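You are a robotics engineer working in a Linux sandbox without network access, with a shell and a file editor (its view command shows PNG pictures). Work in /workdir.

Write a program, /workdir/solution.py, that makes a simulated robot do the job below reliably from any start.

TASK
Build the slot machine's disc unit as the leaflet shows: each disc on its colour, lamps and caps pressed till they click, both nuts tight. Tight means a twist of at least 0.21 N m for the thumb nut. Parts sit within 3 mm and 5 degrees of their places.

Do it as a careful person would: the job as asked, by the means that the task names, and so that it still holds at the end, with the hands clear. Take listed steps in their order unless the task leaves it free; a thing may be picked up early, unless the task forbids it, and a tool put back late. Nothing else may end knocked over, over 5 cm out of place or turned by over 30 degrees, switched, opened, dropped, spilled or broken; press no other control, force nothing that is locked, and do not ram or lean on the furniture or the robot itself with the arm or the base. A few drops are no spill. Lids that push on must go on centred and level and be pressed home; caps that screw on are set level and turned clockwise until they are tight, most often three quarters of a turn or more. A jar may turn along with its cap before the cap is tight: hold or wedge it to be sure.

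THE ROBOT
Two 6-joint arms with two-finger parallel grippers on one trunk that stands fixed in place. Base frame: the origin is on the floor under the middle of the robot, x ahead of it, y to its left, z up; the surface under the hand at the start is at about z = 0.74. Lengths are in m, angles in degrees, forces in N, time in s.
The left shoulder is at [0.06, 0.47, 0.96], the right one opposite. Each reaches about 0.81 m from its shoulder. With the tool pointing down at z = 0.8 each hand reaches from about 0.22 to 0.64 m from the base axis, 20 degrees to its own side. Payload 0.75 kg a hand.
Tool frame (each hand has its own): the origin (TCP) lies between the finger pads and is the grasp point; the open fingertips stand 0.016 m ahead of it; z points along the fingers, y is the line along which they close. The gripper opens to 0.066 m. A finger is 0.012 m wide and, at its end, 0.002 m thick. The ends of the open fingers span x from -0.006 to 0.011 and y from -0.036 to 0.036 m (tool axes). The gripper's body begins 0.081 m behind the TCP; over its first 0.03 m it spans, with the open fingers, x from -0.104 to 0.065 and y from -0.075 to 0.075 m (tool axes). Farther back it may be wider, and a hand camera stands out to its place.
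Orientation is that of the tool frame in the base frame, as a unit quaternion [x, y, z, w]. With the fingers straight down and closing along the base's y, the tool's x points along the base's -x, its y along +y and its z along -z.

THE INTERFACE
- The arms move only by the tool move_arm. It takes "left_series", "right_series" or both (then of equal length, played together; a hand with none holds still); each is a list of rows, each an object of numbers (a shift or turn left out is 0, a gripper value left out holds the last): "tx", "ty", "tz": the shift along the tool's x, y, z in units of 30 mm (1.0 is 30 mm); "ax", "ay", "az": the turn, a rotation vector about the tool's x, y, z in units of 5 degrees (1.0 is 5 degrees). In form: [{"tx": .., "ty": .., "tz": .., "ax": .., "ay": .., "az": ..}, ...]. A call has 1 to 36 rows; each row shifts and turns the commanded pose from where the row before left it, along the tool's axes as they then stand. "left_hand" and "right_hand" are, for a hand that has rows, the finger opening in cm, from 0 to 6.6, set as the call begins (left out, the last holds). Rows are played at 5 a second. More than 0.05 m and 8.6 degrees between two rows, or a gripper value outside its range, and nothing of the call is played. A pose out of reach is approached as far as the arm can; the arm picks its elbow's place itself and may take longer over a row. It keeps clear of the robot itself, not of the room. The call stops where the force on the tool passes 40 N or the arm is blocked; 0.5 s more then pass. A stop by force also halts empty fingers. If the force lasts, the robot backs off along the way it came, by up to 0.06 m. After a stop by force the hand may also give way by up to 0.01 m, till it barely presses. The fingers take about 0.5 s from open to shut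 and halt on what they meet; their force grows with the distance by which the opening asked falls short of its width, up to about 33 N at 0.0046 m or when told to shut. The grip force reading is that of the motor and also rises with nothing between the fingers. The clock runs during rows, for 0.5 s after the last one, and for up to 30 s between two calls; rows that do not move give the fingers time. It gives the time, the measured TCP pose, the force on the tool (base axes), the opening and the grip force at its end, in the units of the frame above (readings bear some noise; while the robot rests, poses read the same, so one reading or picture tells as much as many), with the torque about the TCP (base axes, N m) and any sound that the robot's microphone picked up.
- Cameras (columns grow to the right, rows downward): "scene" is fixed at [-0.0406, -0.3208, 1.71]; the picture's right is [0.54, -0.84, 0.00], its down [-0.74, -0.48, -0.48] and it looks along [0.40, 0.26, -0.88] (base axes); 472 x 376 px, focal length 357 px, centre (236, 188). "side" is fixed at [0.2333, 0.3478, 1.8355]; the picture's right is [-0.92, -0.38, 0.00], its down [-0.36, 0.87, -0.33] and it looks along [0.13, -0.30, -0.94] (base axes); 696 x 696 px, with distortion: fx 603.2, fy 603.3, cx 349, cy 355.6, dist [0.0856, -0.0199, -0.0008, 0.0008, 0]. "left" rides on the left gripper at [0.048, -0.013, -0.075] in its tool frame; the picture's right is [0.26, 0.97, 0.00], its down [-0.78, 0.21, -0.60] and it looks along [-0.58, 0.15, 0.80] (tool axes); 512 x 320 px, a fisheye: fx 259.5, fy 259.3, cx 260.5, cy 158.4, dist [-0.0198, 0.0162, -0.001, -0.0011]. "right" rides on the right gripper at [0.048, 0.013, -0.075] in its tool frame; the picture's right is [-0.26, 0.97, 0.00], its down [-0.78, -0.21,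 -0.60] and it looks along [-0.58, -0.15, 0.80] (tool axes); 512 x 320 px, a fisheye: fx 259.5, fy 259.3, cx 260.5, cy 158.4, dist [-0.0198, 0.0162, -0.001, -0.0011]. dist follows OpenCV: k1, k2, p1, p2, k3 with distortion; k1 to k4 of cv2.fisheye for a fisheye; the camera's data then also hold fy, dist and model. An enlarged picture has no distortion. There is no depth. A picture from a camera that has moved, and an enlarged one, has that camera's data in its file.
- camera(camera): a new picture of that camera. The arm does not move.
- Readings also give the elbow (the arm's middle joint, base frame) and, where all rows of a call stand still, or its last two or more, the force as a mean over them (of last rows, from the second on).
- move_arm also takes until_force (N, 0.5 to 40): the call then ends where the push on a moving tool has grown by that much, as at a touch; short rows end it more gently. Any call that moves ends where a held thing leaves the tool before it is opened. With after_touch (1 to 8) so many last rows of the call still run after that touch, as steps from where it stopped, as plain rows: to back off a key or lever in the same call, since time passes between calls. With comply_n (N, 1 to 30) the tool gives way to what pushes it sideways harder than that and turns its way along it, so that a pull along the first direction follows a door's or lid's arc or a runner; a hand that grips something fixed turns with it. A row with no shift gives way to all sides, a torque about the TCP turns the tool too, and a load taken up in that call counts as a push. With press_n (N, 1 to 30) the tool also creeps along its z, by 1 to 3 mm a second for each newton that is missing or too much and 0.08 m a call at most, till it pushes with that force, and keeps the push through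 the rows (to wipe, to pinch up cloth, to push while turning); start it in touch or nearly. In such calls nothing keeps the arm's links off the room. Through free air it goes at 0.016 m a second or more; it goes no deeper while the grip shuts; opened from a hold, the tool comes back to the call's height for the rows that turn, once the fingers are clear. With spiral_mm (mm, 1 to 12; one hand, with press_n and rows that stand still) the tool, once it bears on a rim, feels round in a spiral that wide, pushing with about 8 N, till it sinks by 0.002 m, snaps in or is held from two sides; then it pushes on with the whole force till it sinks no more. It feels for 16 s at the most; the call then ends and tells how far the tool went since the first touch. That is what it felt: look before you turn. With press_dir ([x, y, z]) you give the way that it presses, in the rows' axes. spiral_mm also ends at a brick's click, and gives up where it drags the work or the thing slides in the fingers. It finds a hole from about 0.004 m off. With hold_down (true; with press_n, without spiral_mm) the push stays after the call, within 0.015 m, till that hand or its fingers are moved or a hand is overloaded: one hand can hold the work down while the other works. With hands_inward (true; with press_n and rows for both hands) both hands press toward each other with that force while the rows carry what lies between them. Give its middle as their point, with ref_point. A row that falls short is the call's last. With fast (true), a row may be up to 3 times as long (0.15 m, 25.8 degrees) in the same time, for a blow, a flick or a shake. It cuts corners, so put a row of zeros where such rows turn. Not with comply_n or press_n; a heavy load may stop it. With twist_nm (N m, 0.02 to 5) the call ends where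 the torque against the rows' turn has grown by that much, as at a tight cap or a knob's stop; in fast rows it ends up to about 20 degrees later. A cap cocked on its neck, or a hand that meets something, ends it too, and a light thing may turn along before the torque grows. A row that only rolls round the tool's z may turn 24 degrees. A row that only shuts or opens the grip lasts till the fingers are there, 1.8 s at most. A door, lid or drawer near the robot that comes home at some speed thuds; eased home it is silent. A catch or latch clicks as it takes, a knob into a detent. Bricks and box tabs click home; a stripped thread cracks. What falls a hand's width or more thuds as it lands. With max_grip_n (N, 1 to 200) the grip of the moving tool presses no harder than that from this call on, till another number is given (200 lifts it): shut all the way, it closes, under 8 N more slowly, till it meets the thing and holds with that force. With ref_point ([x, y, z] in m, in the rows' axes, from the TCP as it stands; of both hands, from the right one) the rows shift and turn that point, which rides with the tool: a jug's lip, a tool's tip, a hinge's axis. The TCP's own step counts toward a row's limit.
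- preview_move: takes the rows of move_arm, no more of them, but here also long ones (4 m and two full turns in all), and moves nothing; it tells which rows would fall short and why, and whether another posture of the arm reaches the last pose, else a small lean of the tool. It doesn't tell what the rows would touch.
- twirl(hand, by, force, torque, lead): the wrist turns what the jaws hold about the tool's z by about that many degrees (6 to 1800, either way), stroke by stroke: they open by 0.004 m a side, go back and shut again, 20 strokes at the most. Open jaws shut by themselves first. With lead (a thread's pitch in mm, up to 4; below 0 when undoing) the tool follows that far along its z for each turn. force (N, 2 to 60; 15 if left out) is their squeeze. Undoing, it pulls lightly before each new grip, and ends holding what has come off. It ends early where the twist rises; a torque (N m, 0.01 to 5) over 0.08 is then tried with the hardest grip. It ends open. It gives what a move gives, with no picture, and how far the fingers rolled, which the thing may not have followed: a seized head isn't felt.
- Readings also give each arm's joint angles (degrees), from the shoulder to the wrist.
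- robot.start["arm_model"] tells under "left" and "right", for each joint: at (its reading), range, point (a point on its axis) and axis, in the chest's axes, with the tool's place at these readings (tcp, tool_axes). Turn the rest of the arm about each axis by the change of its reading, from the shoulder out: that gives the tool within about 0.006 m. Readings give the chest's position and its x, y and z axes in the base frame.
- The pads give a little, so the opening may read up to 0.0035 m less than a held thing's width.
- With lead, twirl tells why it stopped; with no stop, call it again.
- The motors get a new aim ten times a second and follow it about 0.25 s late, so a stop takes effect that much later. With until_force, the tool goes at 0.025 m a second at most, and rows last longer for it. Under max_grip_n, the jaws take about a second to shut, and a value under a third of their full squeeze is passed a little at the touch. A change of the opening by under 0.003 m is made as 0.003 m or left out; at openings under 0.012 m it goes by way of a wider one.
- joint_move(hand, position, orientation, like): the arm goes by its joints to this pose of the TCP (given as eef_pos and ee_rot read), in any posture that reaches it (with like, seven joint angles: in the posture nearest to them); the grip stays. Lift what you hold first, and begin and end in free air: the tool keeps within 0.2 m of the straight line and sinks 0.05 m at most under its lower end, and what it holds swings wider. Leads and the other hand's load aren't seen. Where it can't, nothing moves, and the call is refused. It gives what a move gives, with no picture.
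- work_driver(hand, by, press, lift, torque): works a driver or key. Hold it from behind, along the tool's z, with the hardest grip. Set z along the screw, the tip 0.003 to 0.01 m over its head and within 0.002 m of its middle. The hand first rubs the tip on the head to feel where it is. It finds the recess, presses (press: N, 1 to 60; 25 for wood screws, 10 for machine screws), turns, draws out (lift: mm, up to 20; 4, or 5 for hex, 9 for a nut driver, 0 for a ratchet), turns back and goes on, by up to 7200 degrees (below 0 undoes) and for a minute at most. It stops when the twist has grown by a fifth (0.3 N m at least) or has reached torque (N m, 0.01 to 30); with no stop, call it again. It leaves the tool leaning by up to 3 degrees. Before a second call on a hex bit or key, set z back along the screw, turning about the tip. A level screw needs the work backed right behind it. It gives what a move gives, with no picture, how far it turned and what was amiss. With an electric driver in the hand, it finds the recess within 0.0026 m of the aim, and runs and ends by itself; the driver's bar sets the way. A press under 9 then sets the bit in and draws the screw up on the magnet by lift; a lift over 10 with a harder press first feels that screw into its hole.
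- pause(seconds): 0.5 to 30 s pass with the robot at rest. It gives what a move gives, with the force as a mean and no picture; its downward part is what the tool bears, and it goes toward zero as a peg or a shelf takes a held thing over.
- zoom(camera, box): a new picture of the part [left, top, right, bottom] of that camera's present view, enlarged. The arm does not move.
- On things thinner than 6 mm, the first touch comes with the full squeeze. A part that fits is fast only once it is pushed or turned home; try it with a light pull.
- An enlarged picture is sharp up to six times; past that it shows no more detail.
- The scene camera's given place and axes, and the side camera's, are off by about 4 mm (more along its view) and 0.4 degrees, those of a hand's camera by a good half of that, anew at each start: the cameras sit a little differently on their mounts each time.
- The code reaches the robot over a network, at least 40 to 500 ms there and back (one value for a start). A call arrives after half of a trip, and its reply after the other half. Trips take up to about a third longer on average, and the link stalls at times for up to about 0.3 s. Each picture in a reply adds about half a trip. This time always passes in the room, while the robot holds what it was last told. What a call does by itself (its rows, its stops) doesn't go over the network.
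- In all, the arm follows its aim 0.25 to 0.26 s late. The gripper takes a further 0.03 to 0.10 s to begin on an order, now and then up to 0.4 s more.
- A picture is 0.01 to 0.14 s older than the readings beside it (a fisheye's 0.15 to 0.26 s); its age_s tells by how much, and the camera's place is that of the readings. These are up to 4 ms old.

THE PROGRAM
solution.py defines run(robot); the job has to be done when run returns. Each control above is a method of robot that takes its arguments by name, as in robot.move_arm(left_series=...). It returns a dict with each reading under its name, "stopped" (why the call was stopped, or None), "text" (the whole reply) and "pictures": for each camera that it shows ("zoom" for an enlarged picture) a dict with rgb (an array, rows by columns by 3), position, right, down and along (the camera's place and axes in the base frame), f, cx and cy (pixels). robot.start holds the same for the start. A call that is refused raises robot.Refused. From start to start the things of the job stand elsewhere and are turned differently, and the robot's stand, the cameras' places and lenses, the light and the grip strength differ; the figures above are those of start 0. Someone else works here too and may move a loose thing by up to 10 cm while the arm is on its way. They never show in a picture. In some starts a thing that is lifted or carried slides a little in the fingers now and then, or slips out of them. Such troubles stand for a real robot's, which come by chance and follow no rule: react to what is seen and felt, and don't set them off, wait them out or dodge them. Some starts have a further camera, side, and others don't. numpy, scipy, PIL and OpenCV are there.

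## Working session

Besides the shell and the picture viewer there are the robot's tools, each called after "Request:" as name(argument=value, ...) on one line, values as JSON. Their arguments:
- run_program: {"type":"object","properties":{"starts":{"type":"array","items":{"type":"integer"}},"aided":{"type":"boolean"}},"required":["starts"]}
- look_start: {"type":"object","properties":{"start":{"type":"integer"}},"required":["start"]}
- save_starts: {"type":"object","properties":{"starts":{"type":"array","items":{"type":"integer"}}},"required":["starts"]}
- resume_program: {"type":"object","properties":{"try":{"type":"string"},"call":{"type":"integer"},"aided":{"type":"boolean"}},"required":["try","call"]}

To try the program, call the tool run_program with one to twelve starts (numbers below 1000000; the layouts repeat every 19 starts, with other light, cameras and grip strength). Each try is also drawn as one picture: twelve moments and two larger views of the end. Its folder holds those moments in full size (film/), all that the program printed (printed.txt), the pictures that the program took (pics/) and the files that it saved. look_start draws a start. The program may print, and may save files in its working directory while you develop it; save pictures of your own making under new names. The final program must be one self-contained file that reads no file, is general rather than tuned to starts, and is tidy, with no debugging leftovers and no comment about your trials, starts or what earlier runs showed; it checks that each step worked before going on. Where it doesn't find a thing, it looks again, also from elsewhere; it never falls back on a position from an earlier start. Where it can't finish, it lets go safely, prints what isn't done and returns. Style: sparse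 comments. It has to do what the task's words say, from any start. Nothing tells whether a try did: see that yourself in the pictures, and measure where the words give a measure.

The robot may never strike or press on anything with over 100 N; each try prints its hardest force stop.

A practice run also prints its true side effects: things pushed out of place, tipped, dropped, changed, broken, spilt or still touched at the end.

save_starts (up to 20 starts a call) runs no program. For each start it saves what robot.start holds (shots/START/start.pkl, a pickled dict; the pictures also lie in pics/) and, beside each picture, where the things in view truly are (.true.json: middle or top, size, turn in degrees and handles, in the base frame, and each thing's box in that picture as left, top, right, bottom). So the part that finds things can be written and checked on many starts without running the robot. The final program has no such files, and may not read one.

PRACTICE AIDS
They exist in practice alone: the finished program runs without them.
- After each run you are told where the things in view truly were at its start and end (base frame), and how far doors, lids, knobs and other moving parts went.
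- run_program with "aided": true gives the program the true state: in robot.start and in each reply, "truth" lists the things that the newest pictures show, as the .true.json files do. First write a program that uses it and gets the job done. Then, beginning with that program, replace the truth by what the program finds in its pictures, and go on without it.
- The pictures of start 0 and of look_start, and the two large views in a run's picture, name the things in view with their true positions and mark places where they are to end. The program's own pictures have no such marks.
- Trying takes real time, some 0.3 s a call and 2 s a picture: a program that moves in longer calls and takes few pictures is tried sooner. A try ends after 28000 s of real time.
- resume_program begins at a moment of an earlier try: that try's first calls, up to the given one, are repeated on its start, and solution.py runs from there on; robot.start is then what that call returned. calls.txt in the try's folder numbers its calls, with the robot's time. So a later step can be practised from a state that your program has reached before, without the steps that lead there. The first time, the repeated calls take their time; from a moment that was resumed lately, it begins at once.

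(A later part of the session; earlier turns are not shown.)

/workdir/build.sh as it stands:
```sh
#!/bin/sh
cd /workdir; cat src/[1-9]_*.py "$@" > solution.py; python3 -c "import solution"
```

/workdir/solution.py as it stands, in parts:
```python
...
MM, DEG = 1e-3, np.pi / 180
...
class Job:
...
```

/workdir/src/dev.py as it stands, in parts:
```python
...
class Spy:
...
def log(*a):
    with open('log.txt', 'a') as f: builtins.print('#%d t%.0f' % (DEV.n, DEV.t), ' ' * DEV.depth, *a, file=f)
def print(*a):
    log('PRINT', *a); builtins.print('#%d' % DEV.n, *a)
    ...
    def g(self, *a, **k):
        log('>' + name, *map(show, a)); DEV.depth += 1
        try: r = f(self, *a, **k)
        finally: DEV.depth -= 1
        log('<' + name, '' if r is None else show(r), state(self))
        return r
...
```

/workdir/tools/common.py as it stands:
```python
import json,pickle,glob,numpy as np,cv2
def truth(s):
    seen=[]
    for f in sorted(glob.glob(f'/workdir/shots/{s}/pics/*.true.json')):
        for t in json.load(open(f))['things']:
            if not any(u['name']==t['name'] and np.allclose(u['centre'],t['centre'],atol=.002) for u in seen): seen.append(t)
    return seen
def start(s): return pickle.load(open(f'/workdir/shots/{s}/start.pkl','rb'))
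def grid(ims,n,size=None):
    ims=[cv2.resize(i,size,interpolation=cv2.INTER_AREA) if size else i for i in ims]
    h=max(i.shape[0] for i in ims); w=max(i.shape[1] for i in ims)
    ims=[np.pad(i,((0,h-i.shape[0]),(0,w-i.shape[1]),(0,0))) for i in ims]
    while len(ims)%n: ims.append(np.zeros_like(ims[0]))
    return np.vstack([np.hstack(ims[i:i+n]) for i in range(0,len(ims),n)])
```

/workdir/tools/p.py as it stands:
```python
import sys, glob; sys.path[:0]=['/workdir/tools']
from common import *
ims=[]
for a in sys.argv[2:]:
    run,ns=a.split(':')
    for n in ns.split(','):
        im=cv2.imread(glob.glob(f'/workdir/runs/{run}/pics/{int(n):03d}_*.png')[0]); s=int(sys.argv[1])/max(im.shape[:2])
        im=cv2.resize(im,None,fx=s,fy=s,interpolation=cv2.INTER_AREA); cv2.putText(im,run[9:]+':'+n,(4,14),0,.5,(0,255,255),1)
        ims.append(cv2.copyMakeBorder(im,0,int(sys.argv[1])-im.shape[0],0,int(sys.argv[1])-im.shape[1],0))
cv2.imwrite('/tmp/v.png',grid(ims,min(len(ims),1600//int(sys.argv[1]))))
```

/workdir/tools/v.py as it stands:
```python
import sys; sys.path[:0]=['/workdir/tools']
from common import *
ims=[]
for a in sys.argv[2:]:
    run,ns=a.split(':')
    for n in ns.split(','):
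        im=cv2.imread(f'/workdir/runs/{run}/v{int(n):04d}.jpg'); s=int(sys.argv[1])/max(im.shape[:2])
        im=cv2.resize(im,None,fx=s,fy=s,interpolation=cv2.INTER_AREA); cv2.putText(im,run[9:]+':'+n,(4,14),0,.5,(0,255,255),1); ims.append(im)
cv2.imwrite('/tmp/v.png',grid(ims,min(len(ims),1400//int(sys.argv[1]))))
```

```bash
cd /workdir; cat tools/l.sh; sh tools/l.sh 039_start1017 500 516 220; echo ------; sh tools/l.sh 039_start1060 512 528 220
```

```text
#!/bin/sh
# l.sh RUN from to
awk -v a=$2 -v b=$3 '{n=substr($1,2)+0} n>=a && n<=b' /workdir/runs/$1/log.txt | grep -v "let_go\|>close_on\|>lower\|<thread \|<pick\|>see_seated\|CHECK\|<mount" | sed 's/  */ /g; s/\[ /[/g' | cut -c1-${4:-130}
#500 t580 fit bar 0.96 n245 s1.2 [-0.2 -0.1 -0.1 -0. 0.1 -0.1] 
#500 t580 fit chassis 0.93 n192 s1.4 [-0.1 -0. 0.4 0.1 0. 0. ] 
#500 t580 fit blue disc 0.84 n147 s1.4 [-0.3 0.3 -0.6 0.2 0.1 -0. ] 
#500 t580 fit green disc 0.98 n147 s1.3 [-0.4 0.4 -0.4 0.1 0.2 -0. ] 
#500 t580 fit bar 0.95 n242 s0.8 [-0.2 -0.1 -0.2 0. 0. -0. ] 
#500 t580 >mount the nut at -185 
#500 t580 >pick right nut -0.0873
#500 t580 >grasp right nut T [3.5 0. 11.5] 0.009 0.018
#503 t592 fit nut 1.00 n138 s1.2 [-0.6 -0.5 -0.2 -0. 0. -0. ] 
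#506 t595 approach 1 True [0.3 -0.2 0.1]
#508 t596 fit nut 0.99 n136 s4.4 [1.1 0.3 1.7 -0. -0. -0. ] 
#510 t600 <close_on r w26.6 g32 F[-2.6 -0.7 -0.1] Mz0.01 h-27.8
#511 t601 <grasp r w26.6 g32 F[-1.7 1. -4.8] Mz-0.03 h-2.4
#511 t601 >set_down right [301.7 -25.6 740. ]
#512 t603 ODD move_arm {'stopped': 'stopped in row 4 (right hand): the held thing left the tool; the commanded pose is now the measured one', 'stopped in row 4 (right hand)': 'the held thing left the tool; the commanded 
#513 t604 PRINT Trouble: the nut has slipped
#516 t610 >mount the nut at -185 
------
#512 t765 fit bar 0.90 n226 s1.0 [-0.3 -0.2 -0.1 -0. 0.1 -0. ] 
#512 t765 fit chassis 0.92 n191 s0.9 [-0.1 -0.1 0.2 0. 0. 0. ] 
#512 t765 fit blue disc 0.70 n120 s1.8 [-0.3 0.4 -0.8 0.2 0.1 -0. ] 
#512 t765 fit green disc 0.92 n124 s1.0 [-0.5 0.3 -0.2 0. 0.2 -0. ] 
#512 t765 fit bar 0.90 n226 s0.8 [-0.3 -0. -0.1 -0. 0. -0. ] 
#512 t765 >mount the nut at -185 
#512 t765 >pick right nut -0.262
#512 t765 >grasp right nut T [3.5 0. 11.5] 0.009 0.018
#515 t782 fit nut 0.96 n133 s0.5 [0.3 0.6 0.4 0. -0. 0. ] 
#518 t786 approach 1 True [1.1 0.2 -0.2]
#520 t787 fit nut 0.97 n134 s0.4 [0.1 0.1 0.1 0. -0. -0. ] 
#522 t793 <close_on r w27.0 g26 F[-0.6 -0.6 -0.2] Mz-0.04 h-27.6
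#523 t795 <grasp r w27.0 g27 F[0.1 -0.1 -3.9] Mz0.06 h-2.6
#523 t795 >set_down right [290.6 -43.1 740. ]
#524 t798 ODD move_arm {'stopped': 'stopped in row 8 (right hand): the held thing left the tool; the commanded pose is now the measured one', 'heard': 'thud', 'stopped in row 8 (right hand)': 'the held thing left the too
#525 t799 PRINT Trouble: the nut has slipped
#528 t806 >mount the nut at -185 
```

```bash
cd /workdir && sh tools/l.sh 039_start1019 250 262 200; echo ------; sh tools/l.sh 039_start1038 277 288 200; grep -h -E "ODD|REFUSED" runs/039_*/log.txt | cut -c1-200 | sed 's/^#[0-9]* t[0-9]* *//' | sort | uniq -c | sort -rn | head
```

```text
#251 t273 fit chassis 0.92 n167 s2.2 [0.3 0.8 0. -0. -0.1 -0.2] 
#251 t273 fit blue disc 0.92 n375 s0.9 [0.2 0.2 -0.6 0.2 -0.1 -0. ] 
#251 t273 fit blue disc 0.92 n376 s0.3 [0.1 0.1 -0.1 0. -0. -0. ] 
#251 t273 <see_seated -0.552 
#251 t273 >mount the cap at -110 
#251 t273 >pick right cap 0.524
#251 t273 >grasp right cap T [3.5 0. 11.5] 0.0095 0.018
#254 t285 fit cap nothing 153
#254 t285 fit cap 0.08 n12 s2.8 [-2.2 12.5 2. 0. 0. 0. ] 
#254 t285 PRINT Trouble: the cap is not where it was
#255 t291 >mount the cap at -110 
#258 t293 fit cap 0.59 n67 s0.0 [0. 0. 0. 0.1 0.1 0. ] 
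#262 t300 fit cap 1.00 n105 s0.0 [-0. 0. -0. -0. -0. 0.] 
------
#278 t340 fit chassis 0.93 n152 s2.3 [-1. 0.5 -0.4 -0. -0. 0.1] 
#278 t340 fit red disc 0.90 n361 s2.2 [0.8 -0.2 0.5 -0.1 -0. -0. ] 
#278 t340 fit cap 0.90 n103 s0.6 [0.1 -0. 0.2 -0.4 0. -0. ] 
#278 t340 <see_seated 0.102 
#278 t340 >mount the cap at +0 
#278 t340 >pick right cap 0.175
#278 t340 >grasp right cap T [3.5 0. 11.5] 0.0095 0.018
#280 t346 fit cap nothing 150
#280 t346 fit cap nothing 150
#280 t346 PRINT Trouble: the cap is not where it was
#281 t351 >mount the cap at +0 
#284 t353 fit cap 0.62 n54 s0.0 [-0. -0. -0. 0. 0. 0.] 
#287 t359 fit cap 1.00 n110 s0.0 [-0. -0. -0. 0. -0. 0.] 
     48 ODD joint_move {'heard': 'snap'}
      1 ODD move_arm {'stopped': 'stopped in row 8 (right hand): the torque grew by the amount asked; the commanded pose is now the measured one', 'stopped in row 8 (right hand)': 'the torque gr
      1 ODD move_arm {'stopped': 'stopped in row 8 (right hand): the held thing left the tool; the commanded pose is now the measured one', 'heard': 'thud', 'stopped in row 8 (right hand)': 'the 
      1 ODD move_arm {'stopped': 'stopped in row 4 (right hand): the held thing left the tool; the commanded pose is now the measured one', 'stopped in row 4 (right hand)': 'the held thing left t
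      1 ODD move_arm {'stopped': 'stopped in row 3 (right hand): the torque grew by the amount asked; the commanded pose is now the measured one', 'stopped in row 3 (right hand)': 'the torque gr
      1 ODD move_arm {'stopped': 'stopped in row 19 (right hand): the torque grew by the amount asked; the commanded pose is now the measured one', 'stopped in row 19 (right hand)': 'the torque 
      1 ODD move_arm {'stopped': 'stopped in row 14 (right hand): the torque grew by the amount asked; the commanded pose is now the measured one', 'stopped in row 14 (right hand)': 'the torque 
      1 ODD move_arm {'stopped': 'stopped in row 12 (left hand): the torque grew by the amount asked; the commanded pose is now the measured one', 'stopped in row 12 (left hand)': 'the torque gre
      1 ODD move_arm {'stopped': 'stopped in row 11 (right hand): the torque grew by the amount asked; the commanded pose is now the measured one', 'stopped in row 11 (right hand)': 'the torque 
```

```bash
cd /workdir && cat > /tmp/a6.py <<'E'
import glob,re,collections,numpy as np
np.set_printoptions(precision=1,suppress=True,linewidth=200)
n=collections.Counter(); left=collections.Counter(); fits=collections.defaultdict(list); W=[]
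for f in sorted(glob.glob('runs/02[47]*/log.txt')+glob.glob('runs/033*/log.txt')+glob.glob('runs/039*/log.txt')):
    kind=None; want=False
    for l in open(f):
        m=re.search(r'>pick (\w+) (?:red |green |blue )?(\w+) (\S+)',l)
        if m: kind=m[2]; tilt=m[3]; n[kind]+=1
        if '<grasp' in l and 'grasp_bar' not in l: want=True; w=re.search(r'w([\d.]+) g(\d+)',l)
        if 'left the tool' in l: left[kind]+=1; print(f,kind,tilt,w[0],l[:12])
        if want and re.search(r'fit (red |green |blue )?'+str(kind),l):
            want=False
            v=re.findall(r'\[(.*)\]',l)
            if v: fits[kind].append([float(x) for x in v[0].split()])
            if kind=='nut': W.append(float(w[1]))
print(n,left)
for k,v in fits.items():
    v=np.abs(np.array(v)); print(k,len(v),np.median(v,0),np.percentile(v,95,axis=0))
print(np.percentile(W,[0,10,50,90,100]))
E
python3 /tmp/a6.py; python3 tools/v.py 450 039_start1017:508 039_start1060:520 039_start1041:$(grep -n "fit nut" runs/039_start1041/log.txt | sed -n '5p' | sed 's/^[0-9]*:#\([0-9]*\).*/\1/')
```

```text
Traceback (most recent call last):
  File "/tmp/a6.py", line 10, in <module>
    if 'left the tool' in l: left[kind]+=1; print(f,kind,tilt,w[0],l[:12])
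                                                              ^
NameError: name 'w' is not defined. Did you mean: 'W'?
```

View /tmp/v.png

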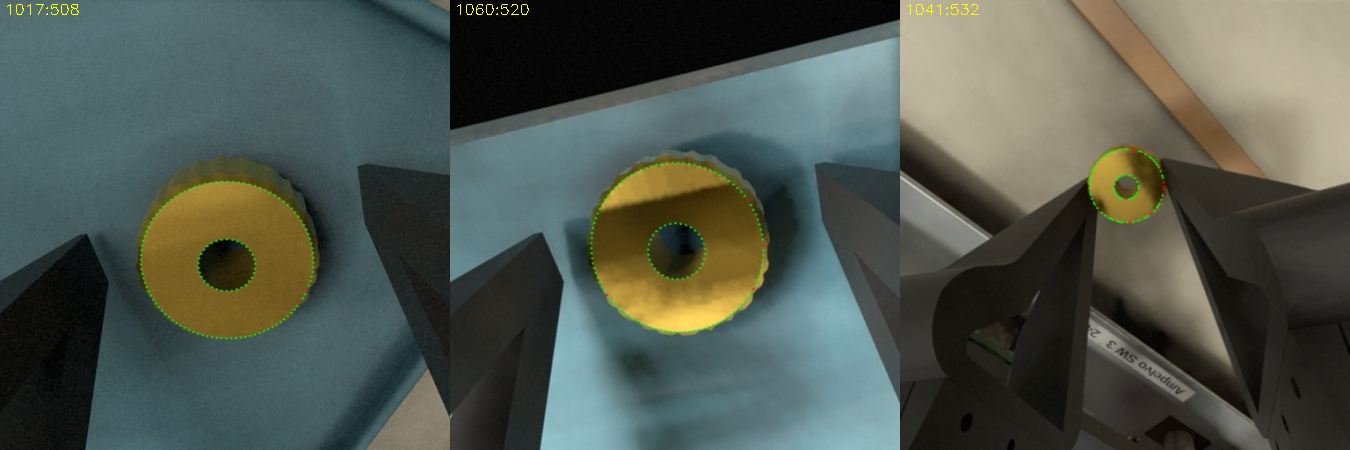

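```bash
cd /workdir && sed -i "s/if '<grasp' in l and 'grasp_bar' not in l:/if '<close_on' in l and fresh: fresh=False;/; s/fresh=False; want=True/fresh=False; want=True/; s/n\[kind\]+=1/n[kind]+=1; fresh=True/; s/kind=None; want=False/kind=None; want=fresh=False/" /tmp/a6.py && python3 /tmp/a6.py
```

```text
Traceback (most recent call last):
  File "/tmp/a6.py", line 14, in <module>
    if v: fits[kind].append([float(x) for x in v[0].split()])
                             ~~~~~^^^
ValueError: could not convert string to float: ']'
```

```bash
cd /workdir && sed -i 's/r.\\\[(.\*)\\\].,l)/r"\\[([^][]*)\\]",l)/; s/if v: fits/if v and len(v[0].split())==6: fits/' /tmp/a6.py && python3 /tmp/a6.py
```

```text
runs/024_start12/log.txt nut 0.0873 w27.0 g23 #649 t920   
runs/024_start18/log.txt nut 0 w26.6 g24 #993 t1294  
runs/027_start216/log.txt nut 0 w27.0 g21 #924 t1248  
runs/027_start218/log.txt nut 0.175 w26.9 g31 #617 t696   
runs/027_start218/log.txt nut 0 w26.8 g31 #772 t986   
runs/027_start219/log.txt disc 0.611 w22.3 g31 #210 t238   
runs/033_start1000/log.txt nut -0.349 w26.4 g31 #629 t914   
runs/033_start1001/log.txt nut 0 w26.4 g31 #656 t879   
runs/033_start1004/log.txt nut 0 w26.9 g18 #716 t1050  
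runs/033_start1011/log.txt nut 0 w26.5 g32 #649 t868   
runs/039_start1017/log.txt nut -0.0873 w26.6 g32 #512 t603   
runs/039_start1060/log.txt nut -0.262 w27.0 g26 #524 t798   
Counter({'lamp': 161, 'cap': 154, 'disc': 146, 'nut': 132, 'spacer': 117}) Counter({'nut': 11, 'disc': 1})
lamp 158 [0.6 0.5 0.3 0.3 0.3 0. ] [1.8 1.6 1.1 0.9 1.1 0. ]
disc 143 [0.5 0.5 0.2 0.1 0.1 0. ] [1.8 1.6 0.7 0.4 0.5 0. ]
cap 146 [0.6 0.7 0.4 0.2 0.2 0. ] [1.9 2.1 1.3 1.1 0.6 0. ]
spacer 114 [0.5 0.5 0.3 0.1 0.2 0. ] [1.4 1.5 1.1 0.7 0.6 0. ]
nut 130 [0.4 0.4 0.3 0.4 0.2 0. ] [1.4 1.3 0.8 1.1 1.1 0. ]
[26.2 26.4 26.8 27.  27.4]
```

```bash
cd /workdir && ./build.sh && cp solution.py /tmp/final_v2.py && diff /tmp/final_v1.py solution.py; awk 'length>120' solution.py; python3 -m pyflakes solution.py 2>&1 | head -3; grep -n -E "open\(|pickle|truth|imwrite|imread" solution.py
```

```text
301,302c301,302
< STAND_X = .18
< STAND = Shape().box((-500, -600, 790), (STAND_X / MM, 600, 833))
---
> STAND_X, STAND_Z = .18, .79
> STAND = Shape().box((-500, -600, STAND_Z / MM), (STAND_X / MM, 600, 833))
751c751
<                 raise Failed(f'something is in the way of the {arm.name} hand')
---
>                 arm.balk(T, f'something is in the way of the {arm.name} hand')
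777c777
<         self.aim, self.trail, self.tilt = self.joints(), np.zeros(6), 0
---
>         self.aim, self.trail, self.tilt, self.shunned = self.joints(), np.zeros(6), 0, []
868,869c868,870
<         inward = unit((self.shoulder - T[:3, 3]) * (1, 1, 0))
<         return pose(p=inward * max(0, self.stretch(T) - stretch)) @ T
---
>         inward = unit((self.shoulder - T[:3, 3]) * (1, 1, 0)) * max(0, self.stretch(T) - stretch)
>         off_stand = max(0, STAND_X + .035 - T[0, 3]), 0, 0
>         return pose(p=inward + off_stand) @ T
893,894c894,900
<             raise Failed(f'the {self.load} has slipped' if self.load and not self.holds()
<                          else f'the {self.name} arm was stopped on its way')
---
>             if self.load and not self.holds():
>                 raise Failed(f'the {self.load} has slipped')
>             self.balk(T, f'the {self.name} arm was stopped on its way')
> 
>     def balk(self, T, why):
>         self.shunned.append(T)
>         raise Failed(why)
1119c1125
<     """How awkward a pose is for the arm."""
---
>     """How awkward a pose is for the arm; it counts against a pose that the arm has balked near it."""
1127c1133,1134
<     return (np.maximum(excess, 0) ** 2).sum()
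---
>     balks = sum(norm((S - T)[:3, 3]) < .08 and norm((S - T)[:3, :3]) < .75 for S in arm.shunned)
>     return (np.maximum(excess, 0) ** 2).sum() + 20 * balks
1131,1133c1138,1142
<     """How near the opened hand comes to anything."""
<     points = apply(T, hand_points(opening))
<     gap = min(arm.world.room(points + UP * .004, but), points[:, 2].min() - TABLE_Z + .004)
---
>     """How near the opened hand comes to anything; by its own readings, too, it must clear the stand's ledge."""
>     points = apply(T, hand_points(opening)) + UP * .004
>     as_read = apply(forward(arm.solve(T)), hand_points(opening)) + arm.shoulder + UP * .004
>     gap = min(arm.world.room(points, but), points[:, 2].min() - TABLE_Z,
>               STAND.distance(as_read[as_read[:, 2] > STAND_Z - .015]))
1439,1440c1448,1449
<         part, plan = route(self.arms, parts, give, self.shelves)
<         if plan.shelf is not None:
---
>         for shelves in (self.shelves, self.shelves, None):
>             part, plan = route(self.arms, parts, give, shelves)
1441a1451,1452
>             if plan.shelf is None:
>                 return plan.arm
1443,1445c1454
<             part, plan = route(self.arms, [part], give)
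<         self.pick(plan.arm, part, plan.tilt)
<         return plan.arm
---
>             parts = [part]
1480c1489
<             raise Failed(f'the hand does not get to the {part}')
---
>             arm.balk(grip(), f'the hand does not get to the {part}')
1536a1546,1556
>     def bring(self, arm, T):
>         """Carries the load over the chassis; where it hides the chassis there, the hand looks from higher up."""
>         arm.travel(T)
>         if self.see_chassis(self.see_load(arm, 320)) or self.see_chassis(arm.picture()):
>             return
>         arm.travel(arm.in_reach(tool_at(T[:3, 3] + UP * .05, arm.bearing(T[:3, 3])), .57))
>         if not (self.see_chassis(self.see_load(arm, 320)) or self.see_chassis(arm.picture())):
>             self.finder.lose(self.chassis)
>             raise Failed('the chassis is not where it was')
>         arm.travel(T)
> 
1547,1550c1567
<         arm.travel(arm.in_reach(goal(AXLE_TOP + 16)[0]))
<         if not (self.see_chassis(self.see_load(arm, 320)) or self.see_chassis(arm.picture())):
<             self.finder.lose(self.chassis)
<             raise Failed('the chassis is not where it was')
---
>         self.bring(arm, arm.in_reach(goal(AXLE_TOP + 16)[0]))
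python3.13: No module named pyflakes
```

```bash
cd /workdir && sed -i 's/"""How awkward a pose is for the arm; it counts against a pose that the arm has balked near it."""/"""How awkward a pose is for the arm, the more so where it has balked before."""/' src/6_plan.py && ./build.sh && cp solution.py /tmp/final_v2.py; for r in runs/039_*; do echo $r $(ls $r/pics | grep -E "_(left|right).png" | grep -v ^000 | tr '\n' ' '); done
```

```text
runs/039_start1017 029_left.png 038_right.png 051_left.png 056_right.png 061_left.png 063_right.png 246_left.png 565_right.png
runs/039_start1019 029_left.png 036_right.png 249_left.png 290_right.png 294_right.png
runs/039_start1022 015_left.png 018_right.png 021_left.png 027_right.png 056_left.png 064_right.png 077_left.png 083_right.png 088_left.png 090_right.png
runs/039_start1038 029_left.png 037_right.png 319_right.png 322_right.png
runs/039_start1041 030_left.png 036_right.png 048_left.png 054_right.png 059_left.png 062_right.png
runs/039_start1057 029_left.png 035_right.png 049_left.png
runs/039_start1060 031_left.png 038_right.png 051_left.png 057_right.png 063_left.png 065_right.png 583_right.png 615_right.png
runs/039_start1079 039_left.png 044_right.png 056_left.png 063_right.png 068_left.png 070_right.png
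```

```bash
cd /workdir && cat > /tmp/o.py <<'E'
STOP_AT = 6
_bring = Job.bring
def bring(self, arm, T):
    real, n = Job.see_chassis, [0]
    def fake(s, view):
        n[0] += 1
        r = n[0] > 2 and real(s, view)
        if n[0] > 2: print('second look', arm.load, round(arm.tilt / DEG), r)
        return r
    Job.see_chassis = fake
    try: _bring(self, arm, T)
    finally: Job.see_chassis = real
Job.bring = bring
E
./build.sh src/dev.py /tmp/o.py
```

```text
(no output)
```

Request:
run_program(starts=[1019,1022], aided=true)

```text
start 1019: the program ran to its end; ended at 357 s after 324 calls; force stops 0; side effects: none; picture: runs/040_start1019/film.png
truly, at the start (base frame, m): disc chassis middle [0.418, -0.034, 0.781], turned -94.0 degrees; fruit disc middle [0.524, 0.477, 0.755], turned 134.0 degrees; fruit disc middle [0.456, 0.339, 0.755], turned -5.0 degrees; fruit disc middle [0.679, 0.269, 0.755], turned -81.0 degrees; window bar middle [0.261, 0.011, 0.757], turned -106.0 degrees; spacer middle [0.275, -0.321, 0.758], turned -103.0 degrees; spacer middle [0.252, -0.422, 0.758], turned -103.0 degrees; lamp middle [0.373, -0.343, 0.753], turned -103.0 degrees; hub cap middle [0.324, -0.332, 0.752], turned -103.0 degrees; lamp middle [0.361, -0.394, 0.753], turned -103.0 degrees; hub cap middle [0.312, -0.383, 0.752], turned -103.0 degrees; lamp middle [0.349, -0.445, 0.753], turned -103.0 degrees; hub cap middle [0.301, -0.433, 0.752], turned -103.0 degrees; thumb nut middle [0.227, -0.309, 0.751], turned -103.0 degrees; thumb nut middle [0.203, -0.411, 0.751], turned -103.0 degrees; wooden rest middle [0.261, 0.011, 0.747], turned -106.0 degrees
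truly, at the end (base frame, m): disc chassis middle [0.418, -0.034, 0.781], turned -94.0 degrees; fruit disc middle [0.43, 0.075, 0.798], turned 87.0 degrees; fruit disc middle [0.421, -0.035, 0.798], turned 26.0 degrees; fruit disc middle [0.413, -0.144, 0.798], turned -84.0 degrees; window bar middle [0.261, 0.011, 0.757], turned -106.0 degrees; spacer middle [0.275, -0.321, 0.758], turned -103.0 degrees; spacer middle [0.252, -0.422, 0.758], turned -103.0 degrees; lamp middle [0.396, 0.078, 0.783], turned -129.0 degrees; hub cap middle [0.324, -0.332, 0.752], turned -103.0 degrees; lamp middle [0.387, -0.032, 0.783], turned -94.0 degrees; hub cap middle [0.312, -0.383, 0.752], turned -103.0 degrees; lamp middle [0.379, -0.142, 0.783], turned -97.0 degrees; hub cap middle [0.301, -0.433, 0.752], turned -103.0 degrees; thumb nut middle [0.227, -0.309, 0.751], turned -103.0 degrees; thumb nut middle [0.203, -0.411, 0.751], turned -103.0 degrees; parts tray middle [0.288, -0.377, 0.746], turned -103.0 degrees
#55 second look lamp 25 True
#89 second look lamp 0 True
#119 second look lamp -5 True
#151 second look red disc 5 True
#175 Trouble: the green disc is not where it was
#200 second look green disc 20 True
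#247 second look blue disc 40 True
#324 Not done: the cap at -110 mm along the chassis; the cap at +0 mm along the chassis; the cap at +110 mm along the chassis; the spacer at -185 mm along the chassis; the spacer at +185 mm along the chassis; the bar at +0 mm along the chassis; the nut at -185 mm along the chassis; the nut at +185 mm along the chassis

start 1022: the program ran to its end; ended at 504 s after 314 calls; force stops 0; side effects: none; picture: runs/040_start1022/film.png
truly, at the start (base frame, m): disc chassis middle [0.402, -0.066, 0.781], turned -98.0 degrees; fruit disc middle [0.587, 0.323, 0.755], turned 78.0 degrees; fruit disc middle [0.401, 0.237, 0.755], turned -71.0 degrees; fruit disc middle [0.612, 0.183, 0.755], turned 88.0 degrees; window bar middle [0.251, -0.039, 0.757], turned -102.0 degrees; spacer middle [0.249, -0.323, 0.758], turned -92.0 degrees; spacer middle [0.246, -0.427, 0.758], turned -92.0 degrees; lamp middle [0.349, -0.326, 0.753], turned -92.0 degrees; hub cap middle [0.299, -0.324, 0.752], turned -92.0 degrees; lamp middle [0.347, -0.378, 0.753], turned -92.0 degrees; hub cap middle [0.297, -0.376, 0.752], turned -92.0 degrees; lamp middle [0.346, -0.429, 0.753], turned -92.0 degrees; hub cap middle [0.296, -0.428, 0.752], turned -92.0 degrees; thumb nut middle [0.199, -0.321, 0.751], turned -92.0 degrees; thumb nut middle [0.196, -0.425, 0.751], turned -92.0 degrees; wooden rest middle [0.251, -0.039, 0.747], turned -102.0 degrees
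truly, at the end (base frame, m): disc chassis middle [0.402, -0.066, 0.781], turned -98.0 degrees; fruit disc middle [0.42, 0.043, 0.798], turned 43.0 degrees; fruit disc middle [0.405, -0.067, 0.798], turned -34.0 degrees; fruit disc middle [0.39, -0.175, 0.798], turned 21.0 degrees; window bar middle [0.251, -0.039, 0.757], turned -102.0 degrees; spacer middle [0.249, -0.323, 0.758], turned -92.0 degrees; spacer middle [0.246, -0.427, 0.758], turned -92.0 degrees; lamp middle [0.385, 0.047, 0.783], turned 13.0 degrees; hub cap middle [0.299, -0.324, 0.752], turned -92.0 degrees; lamp middle [0.371, -0.062, 0.783], turned -87.0 degrees; hub cap middle [0.297, -0.376, 0.752], turned -92.0 degrees; lamp middle [0.356, -0.171, 0.783], turned -85.0 degrees; hub cap middle [0.296, -0.428, 0.752], turned -92.0 degrees; thumb nut middle [0.199, -0.321, 0.751], turned -92.0 degrees; thumb nut middle [0.196, -0.425, 0.751], turned -92.0 degrees; parts tray middle [0.272, -0.375, 0.746], turned -92.0 degrees
#91 second look lamp 20 True
#135 second look lamp 0 True
#190 second look lamp 0 True
#218 second look red disc 5 True
#249 second look green disc 25 True
#267 Trouble: the blue disc is not where it was
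#300 second look blue disc 45 True
#314 Not done: the cap at -110 mm along the chassis; the cap at +0 mm along the chassis; the cap at +110 mm along the chassis; the spacer at -185 mm along the chassis; the spacer at +185 mm along the chassis; the bar at +0 mm along the chassis; the nut at -185 mm along the chassis; the nut at +185 mm along the chassis
```

```bash
cd /workdir && ./build.sh && cmp solution.py /tmp/final_v2.py; sh tools/l.sh 040_start1019 173 192 120; sh tools/l.sh 040_start1022 265 290 120; python3 tools/p.py 400 040_start1019:175 040_start1022:267
```

```text
#173 t194 fit chassis 0.97 n116 s1.1 [0.1 -0.3 0. 0. 0.1 -0. ] err [-0.5 -3.3 -0.1] z 0.781 tilt 0.1/0
#173 t194 fit red disc 0.95 n386 s1.3 [-0.5 0. -0.6 0.2 0.1 0. ] err [-1.3 -2.5 -0.4] z 0.798 tilt 0.2/0
#173 t194 fit red disc 0.95 n384 s0.2 [-0.1 0. -0. 0. 0. 0. ] err [-1.3 -2.5 -0.4] z 0.798 tilt 0.2/0
#173 t194 <see_seated -0.64 
#173 t194 >mount the disc at +0 
#173 t194 >pick left green disc 0.349
#173 t194 >grasp left green disc T [3.5 0. 11.5] 0.0235 0.018
#175 t199 fit green disc 0.07 n34 s3.2 [1.1 2.1 -0.6 0.2 -0.1 0. ] err [40.2 42.2 -0.6] z 0.755 tilt 0.2/0
#175 t199 fit green disc 0.15 n66 s3.2 [-14.2 -7.4 0.1 -0.1 -0. -0. ] err [24.9 32.8 0.1] z 0.755 tilt 0.1/0
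#175 t199 PRINT Trouble: the green disc is not where it was
#176 t203 >mount the disc at +0 
#180 t206 fit green disc 0.97 n519 s0.0 [0. 0. 0. 0. -0. 0.] err [-0.6 -3.9 -0.2] z 0.755 tilt 0.1/0
#182 t215 fit green disc 0.90 n534 s0.0 [-0. -0. -0. -0. -0. -0.] err [-0.2 -3.7 0.1] z 0.755 tilt 0.1/0
#182 t215 >pick left green disc 0.349
#182 t215 >grasp left green disc T [3.5 0. 11.5] 0.0235 0.018
#184 t221 fit green disc 0.91 n443 s0.9 [0.3 -0.1 -0.2 -0.1 0. -0. ] err [0.1 -3.7 -0.1] z 0.755 tilt 0.2/0
#190 t226 approach 2 True [-0.5 0.4 -0.2]
#192 t227 fit green disc 0.86 n363 s1.4 [-0.4 -0.2 0.4 -0. 0.1 0. ] err [-0.4 -3.7 0.3] z 0.755 tilt 0.1/0
#265 t415 fit chassis 0.96 n149 s1.0 [-0. 0.5 -0.2 -0. 0. 0. ] err [1.9 4.7 -0.1] z 0.781 tilt 0.0/0
#265 t415 fit red disc 1.00 n33 s0.4 [-0. -0.1 -0.1 -0. 0. 0. ] err [-0.4 4.7 -0.2] z 0.798 tilt 0.3/0
#265 t415 fit green disc 0.93 n399 s1.2 [0.3 0.3 -0.8 0.2 -0.2 -0. ] err [1.7 5.3 -0.3] z 0.798 tilt 0.3/0
#265 t415 fit green disc 0.92 n399 s0.4 [0.1 0.1 -0.2 0. -0. -0. ] err [1.7 5.3 -0.3] z 0.798 tilt 0.4/0
#265 t415 <see_seated -0.67 
#265 t415 >mount the disc at +110 
#265 t415 >pick left blue disc 0.785
#265 t415 >grasp left blue disc T [3.5 0. 11.5] 0.0235 0.018
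#267 t421 fit blue disc 0.06 n29 s4.3 [-4. 0.3 -1.2 0.1 0.2 -0.1] err [-69.9 13.2 -1.2] z 0.755 tilt 0.2/0
#267 t421 fit blue disc 0.12 n67 s5.3 [22.9 -4.4 1.4 -0.1 -0.1 -0. ] err [-43.1 8.6 1.3] z 0.755 tilt 0.1/0
#267 t421 PRINT Trouble: the blue disc is not where it was
#268 t427 >mount the disc at +110 
#271 t430 fit blue disc 0.94 n579 s0.0 [0. -0. -0. 0. -0. -0.] err [-2.4 8.9 -0.4] z 0.755 tilt 0.2/0
#279 t441 fit blue disc 0.95 n565 s0.0 [-0. 0. 0. 0. 0. -0.] err [-2.1 8.8 -0. ] z 0.755 tilt 0.2/0
#279 t441 >pick left blue disc 0.785
#279 t441 >grasp left blue disc T [3.5 0. 11.5] 0.0235 0.018
#281 t450 fit blue disc 0.88 n406 s0.8 [-0.4 -0.4 -0.1 -0. 0.1 -0. ] err [-2.5 8.4 -0.2] z 0.755 tilt 0.1/0
#290 t461 approach 3 False [-0.4 1.5 -1.5]Traceback (most recent call last):
  File "/workdir/tools/p.py", line 7, in <module>
    im=cv2.imread(glob.glob(f'/workdir/runs/{run}/pics/{int(n):03d}_*.png')[0]); s=int(sys.argv[1])/max(im.shape[:2])
                  ~~~~~~~~~~~~~~~~~~~~~~~~~~~~~~~~~~~~~~~~~~~~~~~~~~~~~~~~~^^^
IndexError: list index out of range
```

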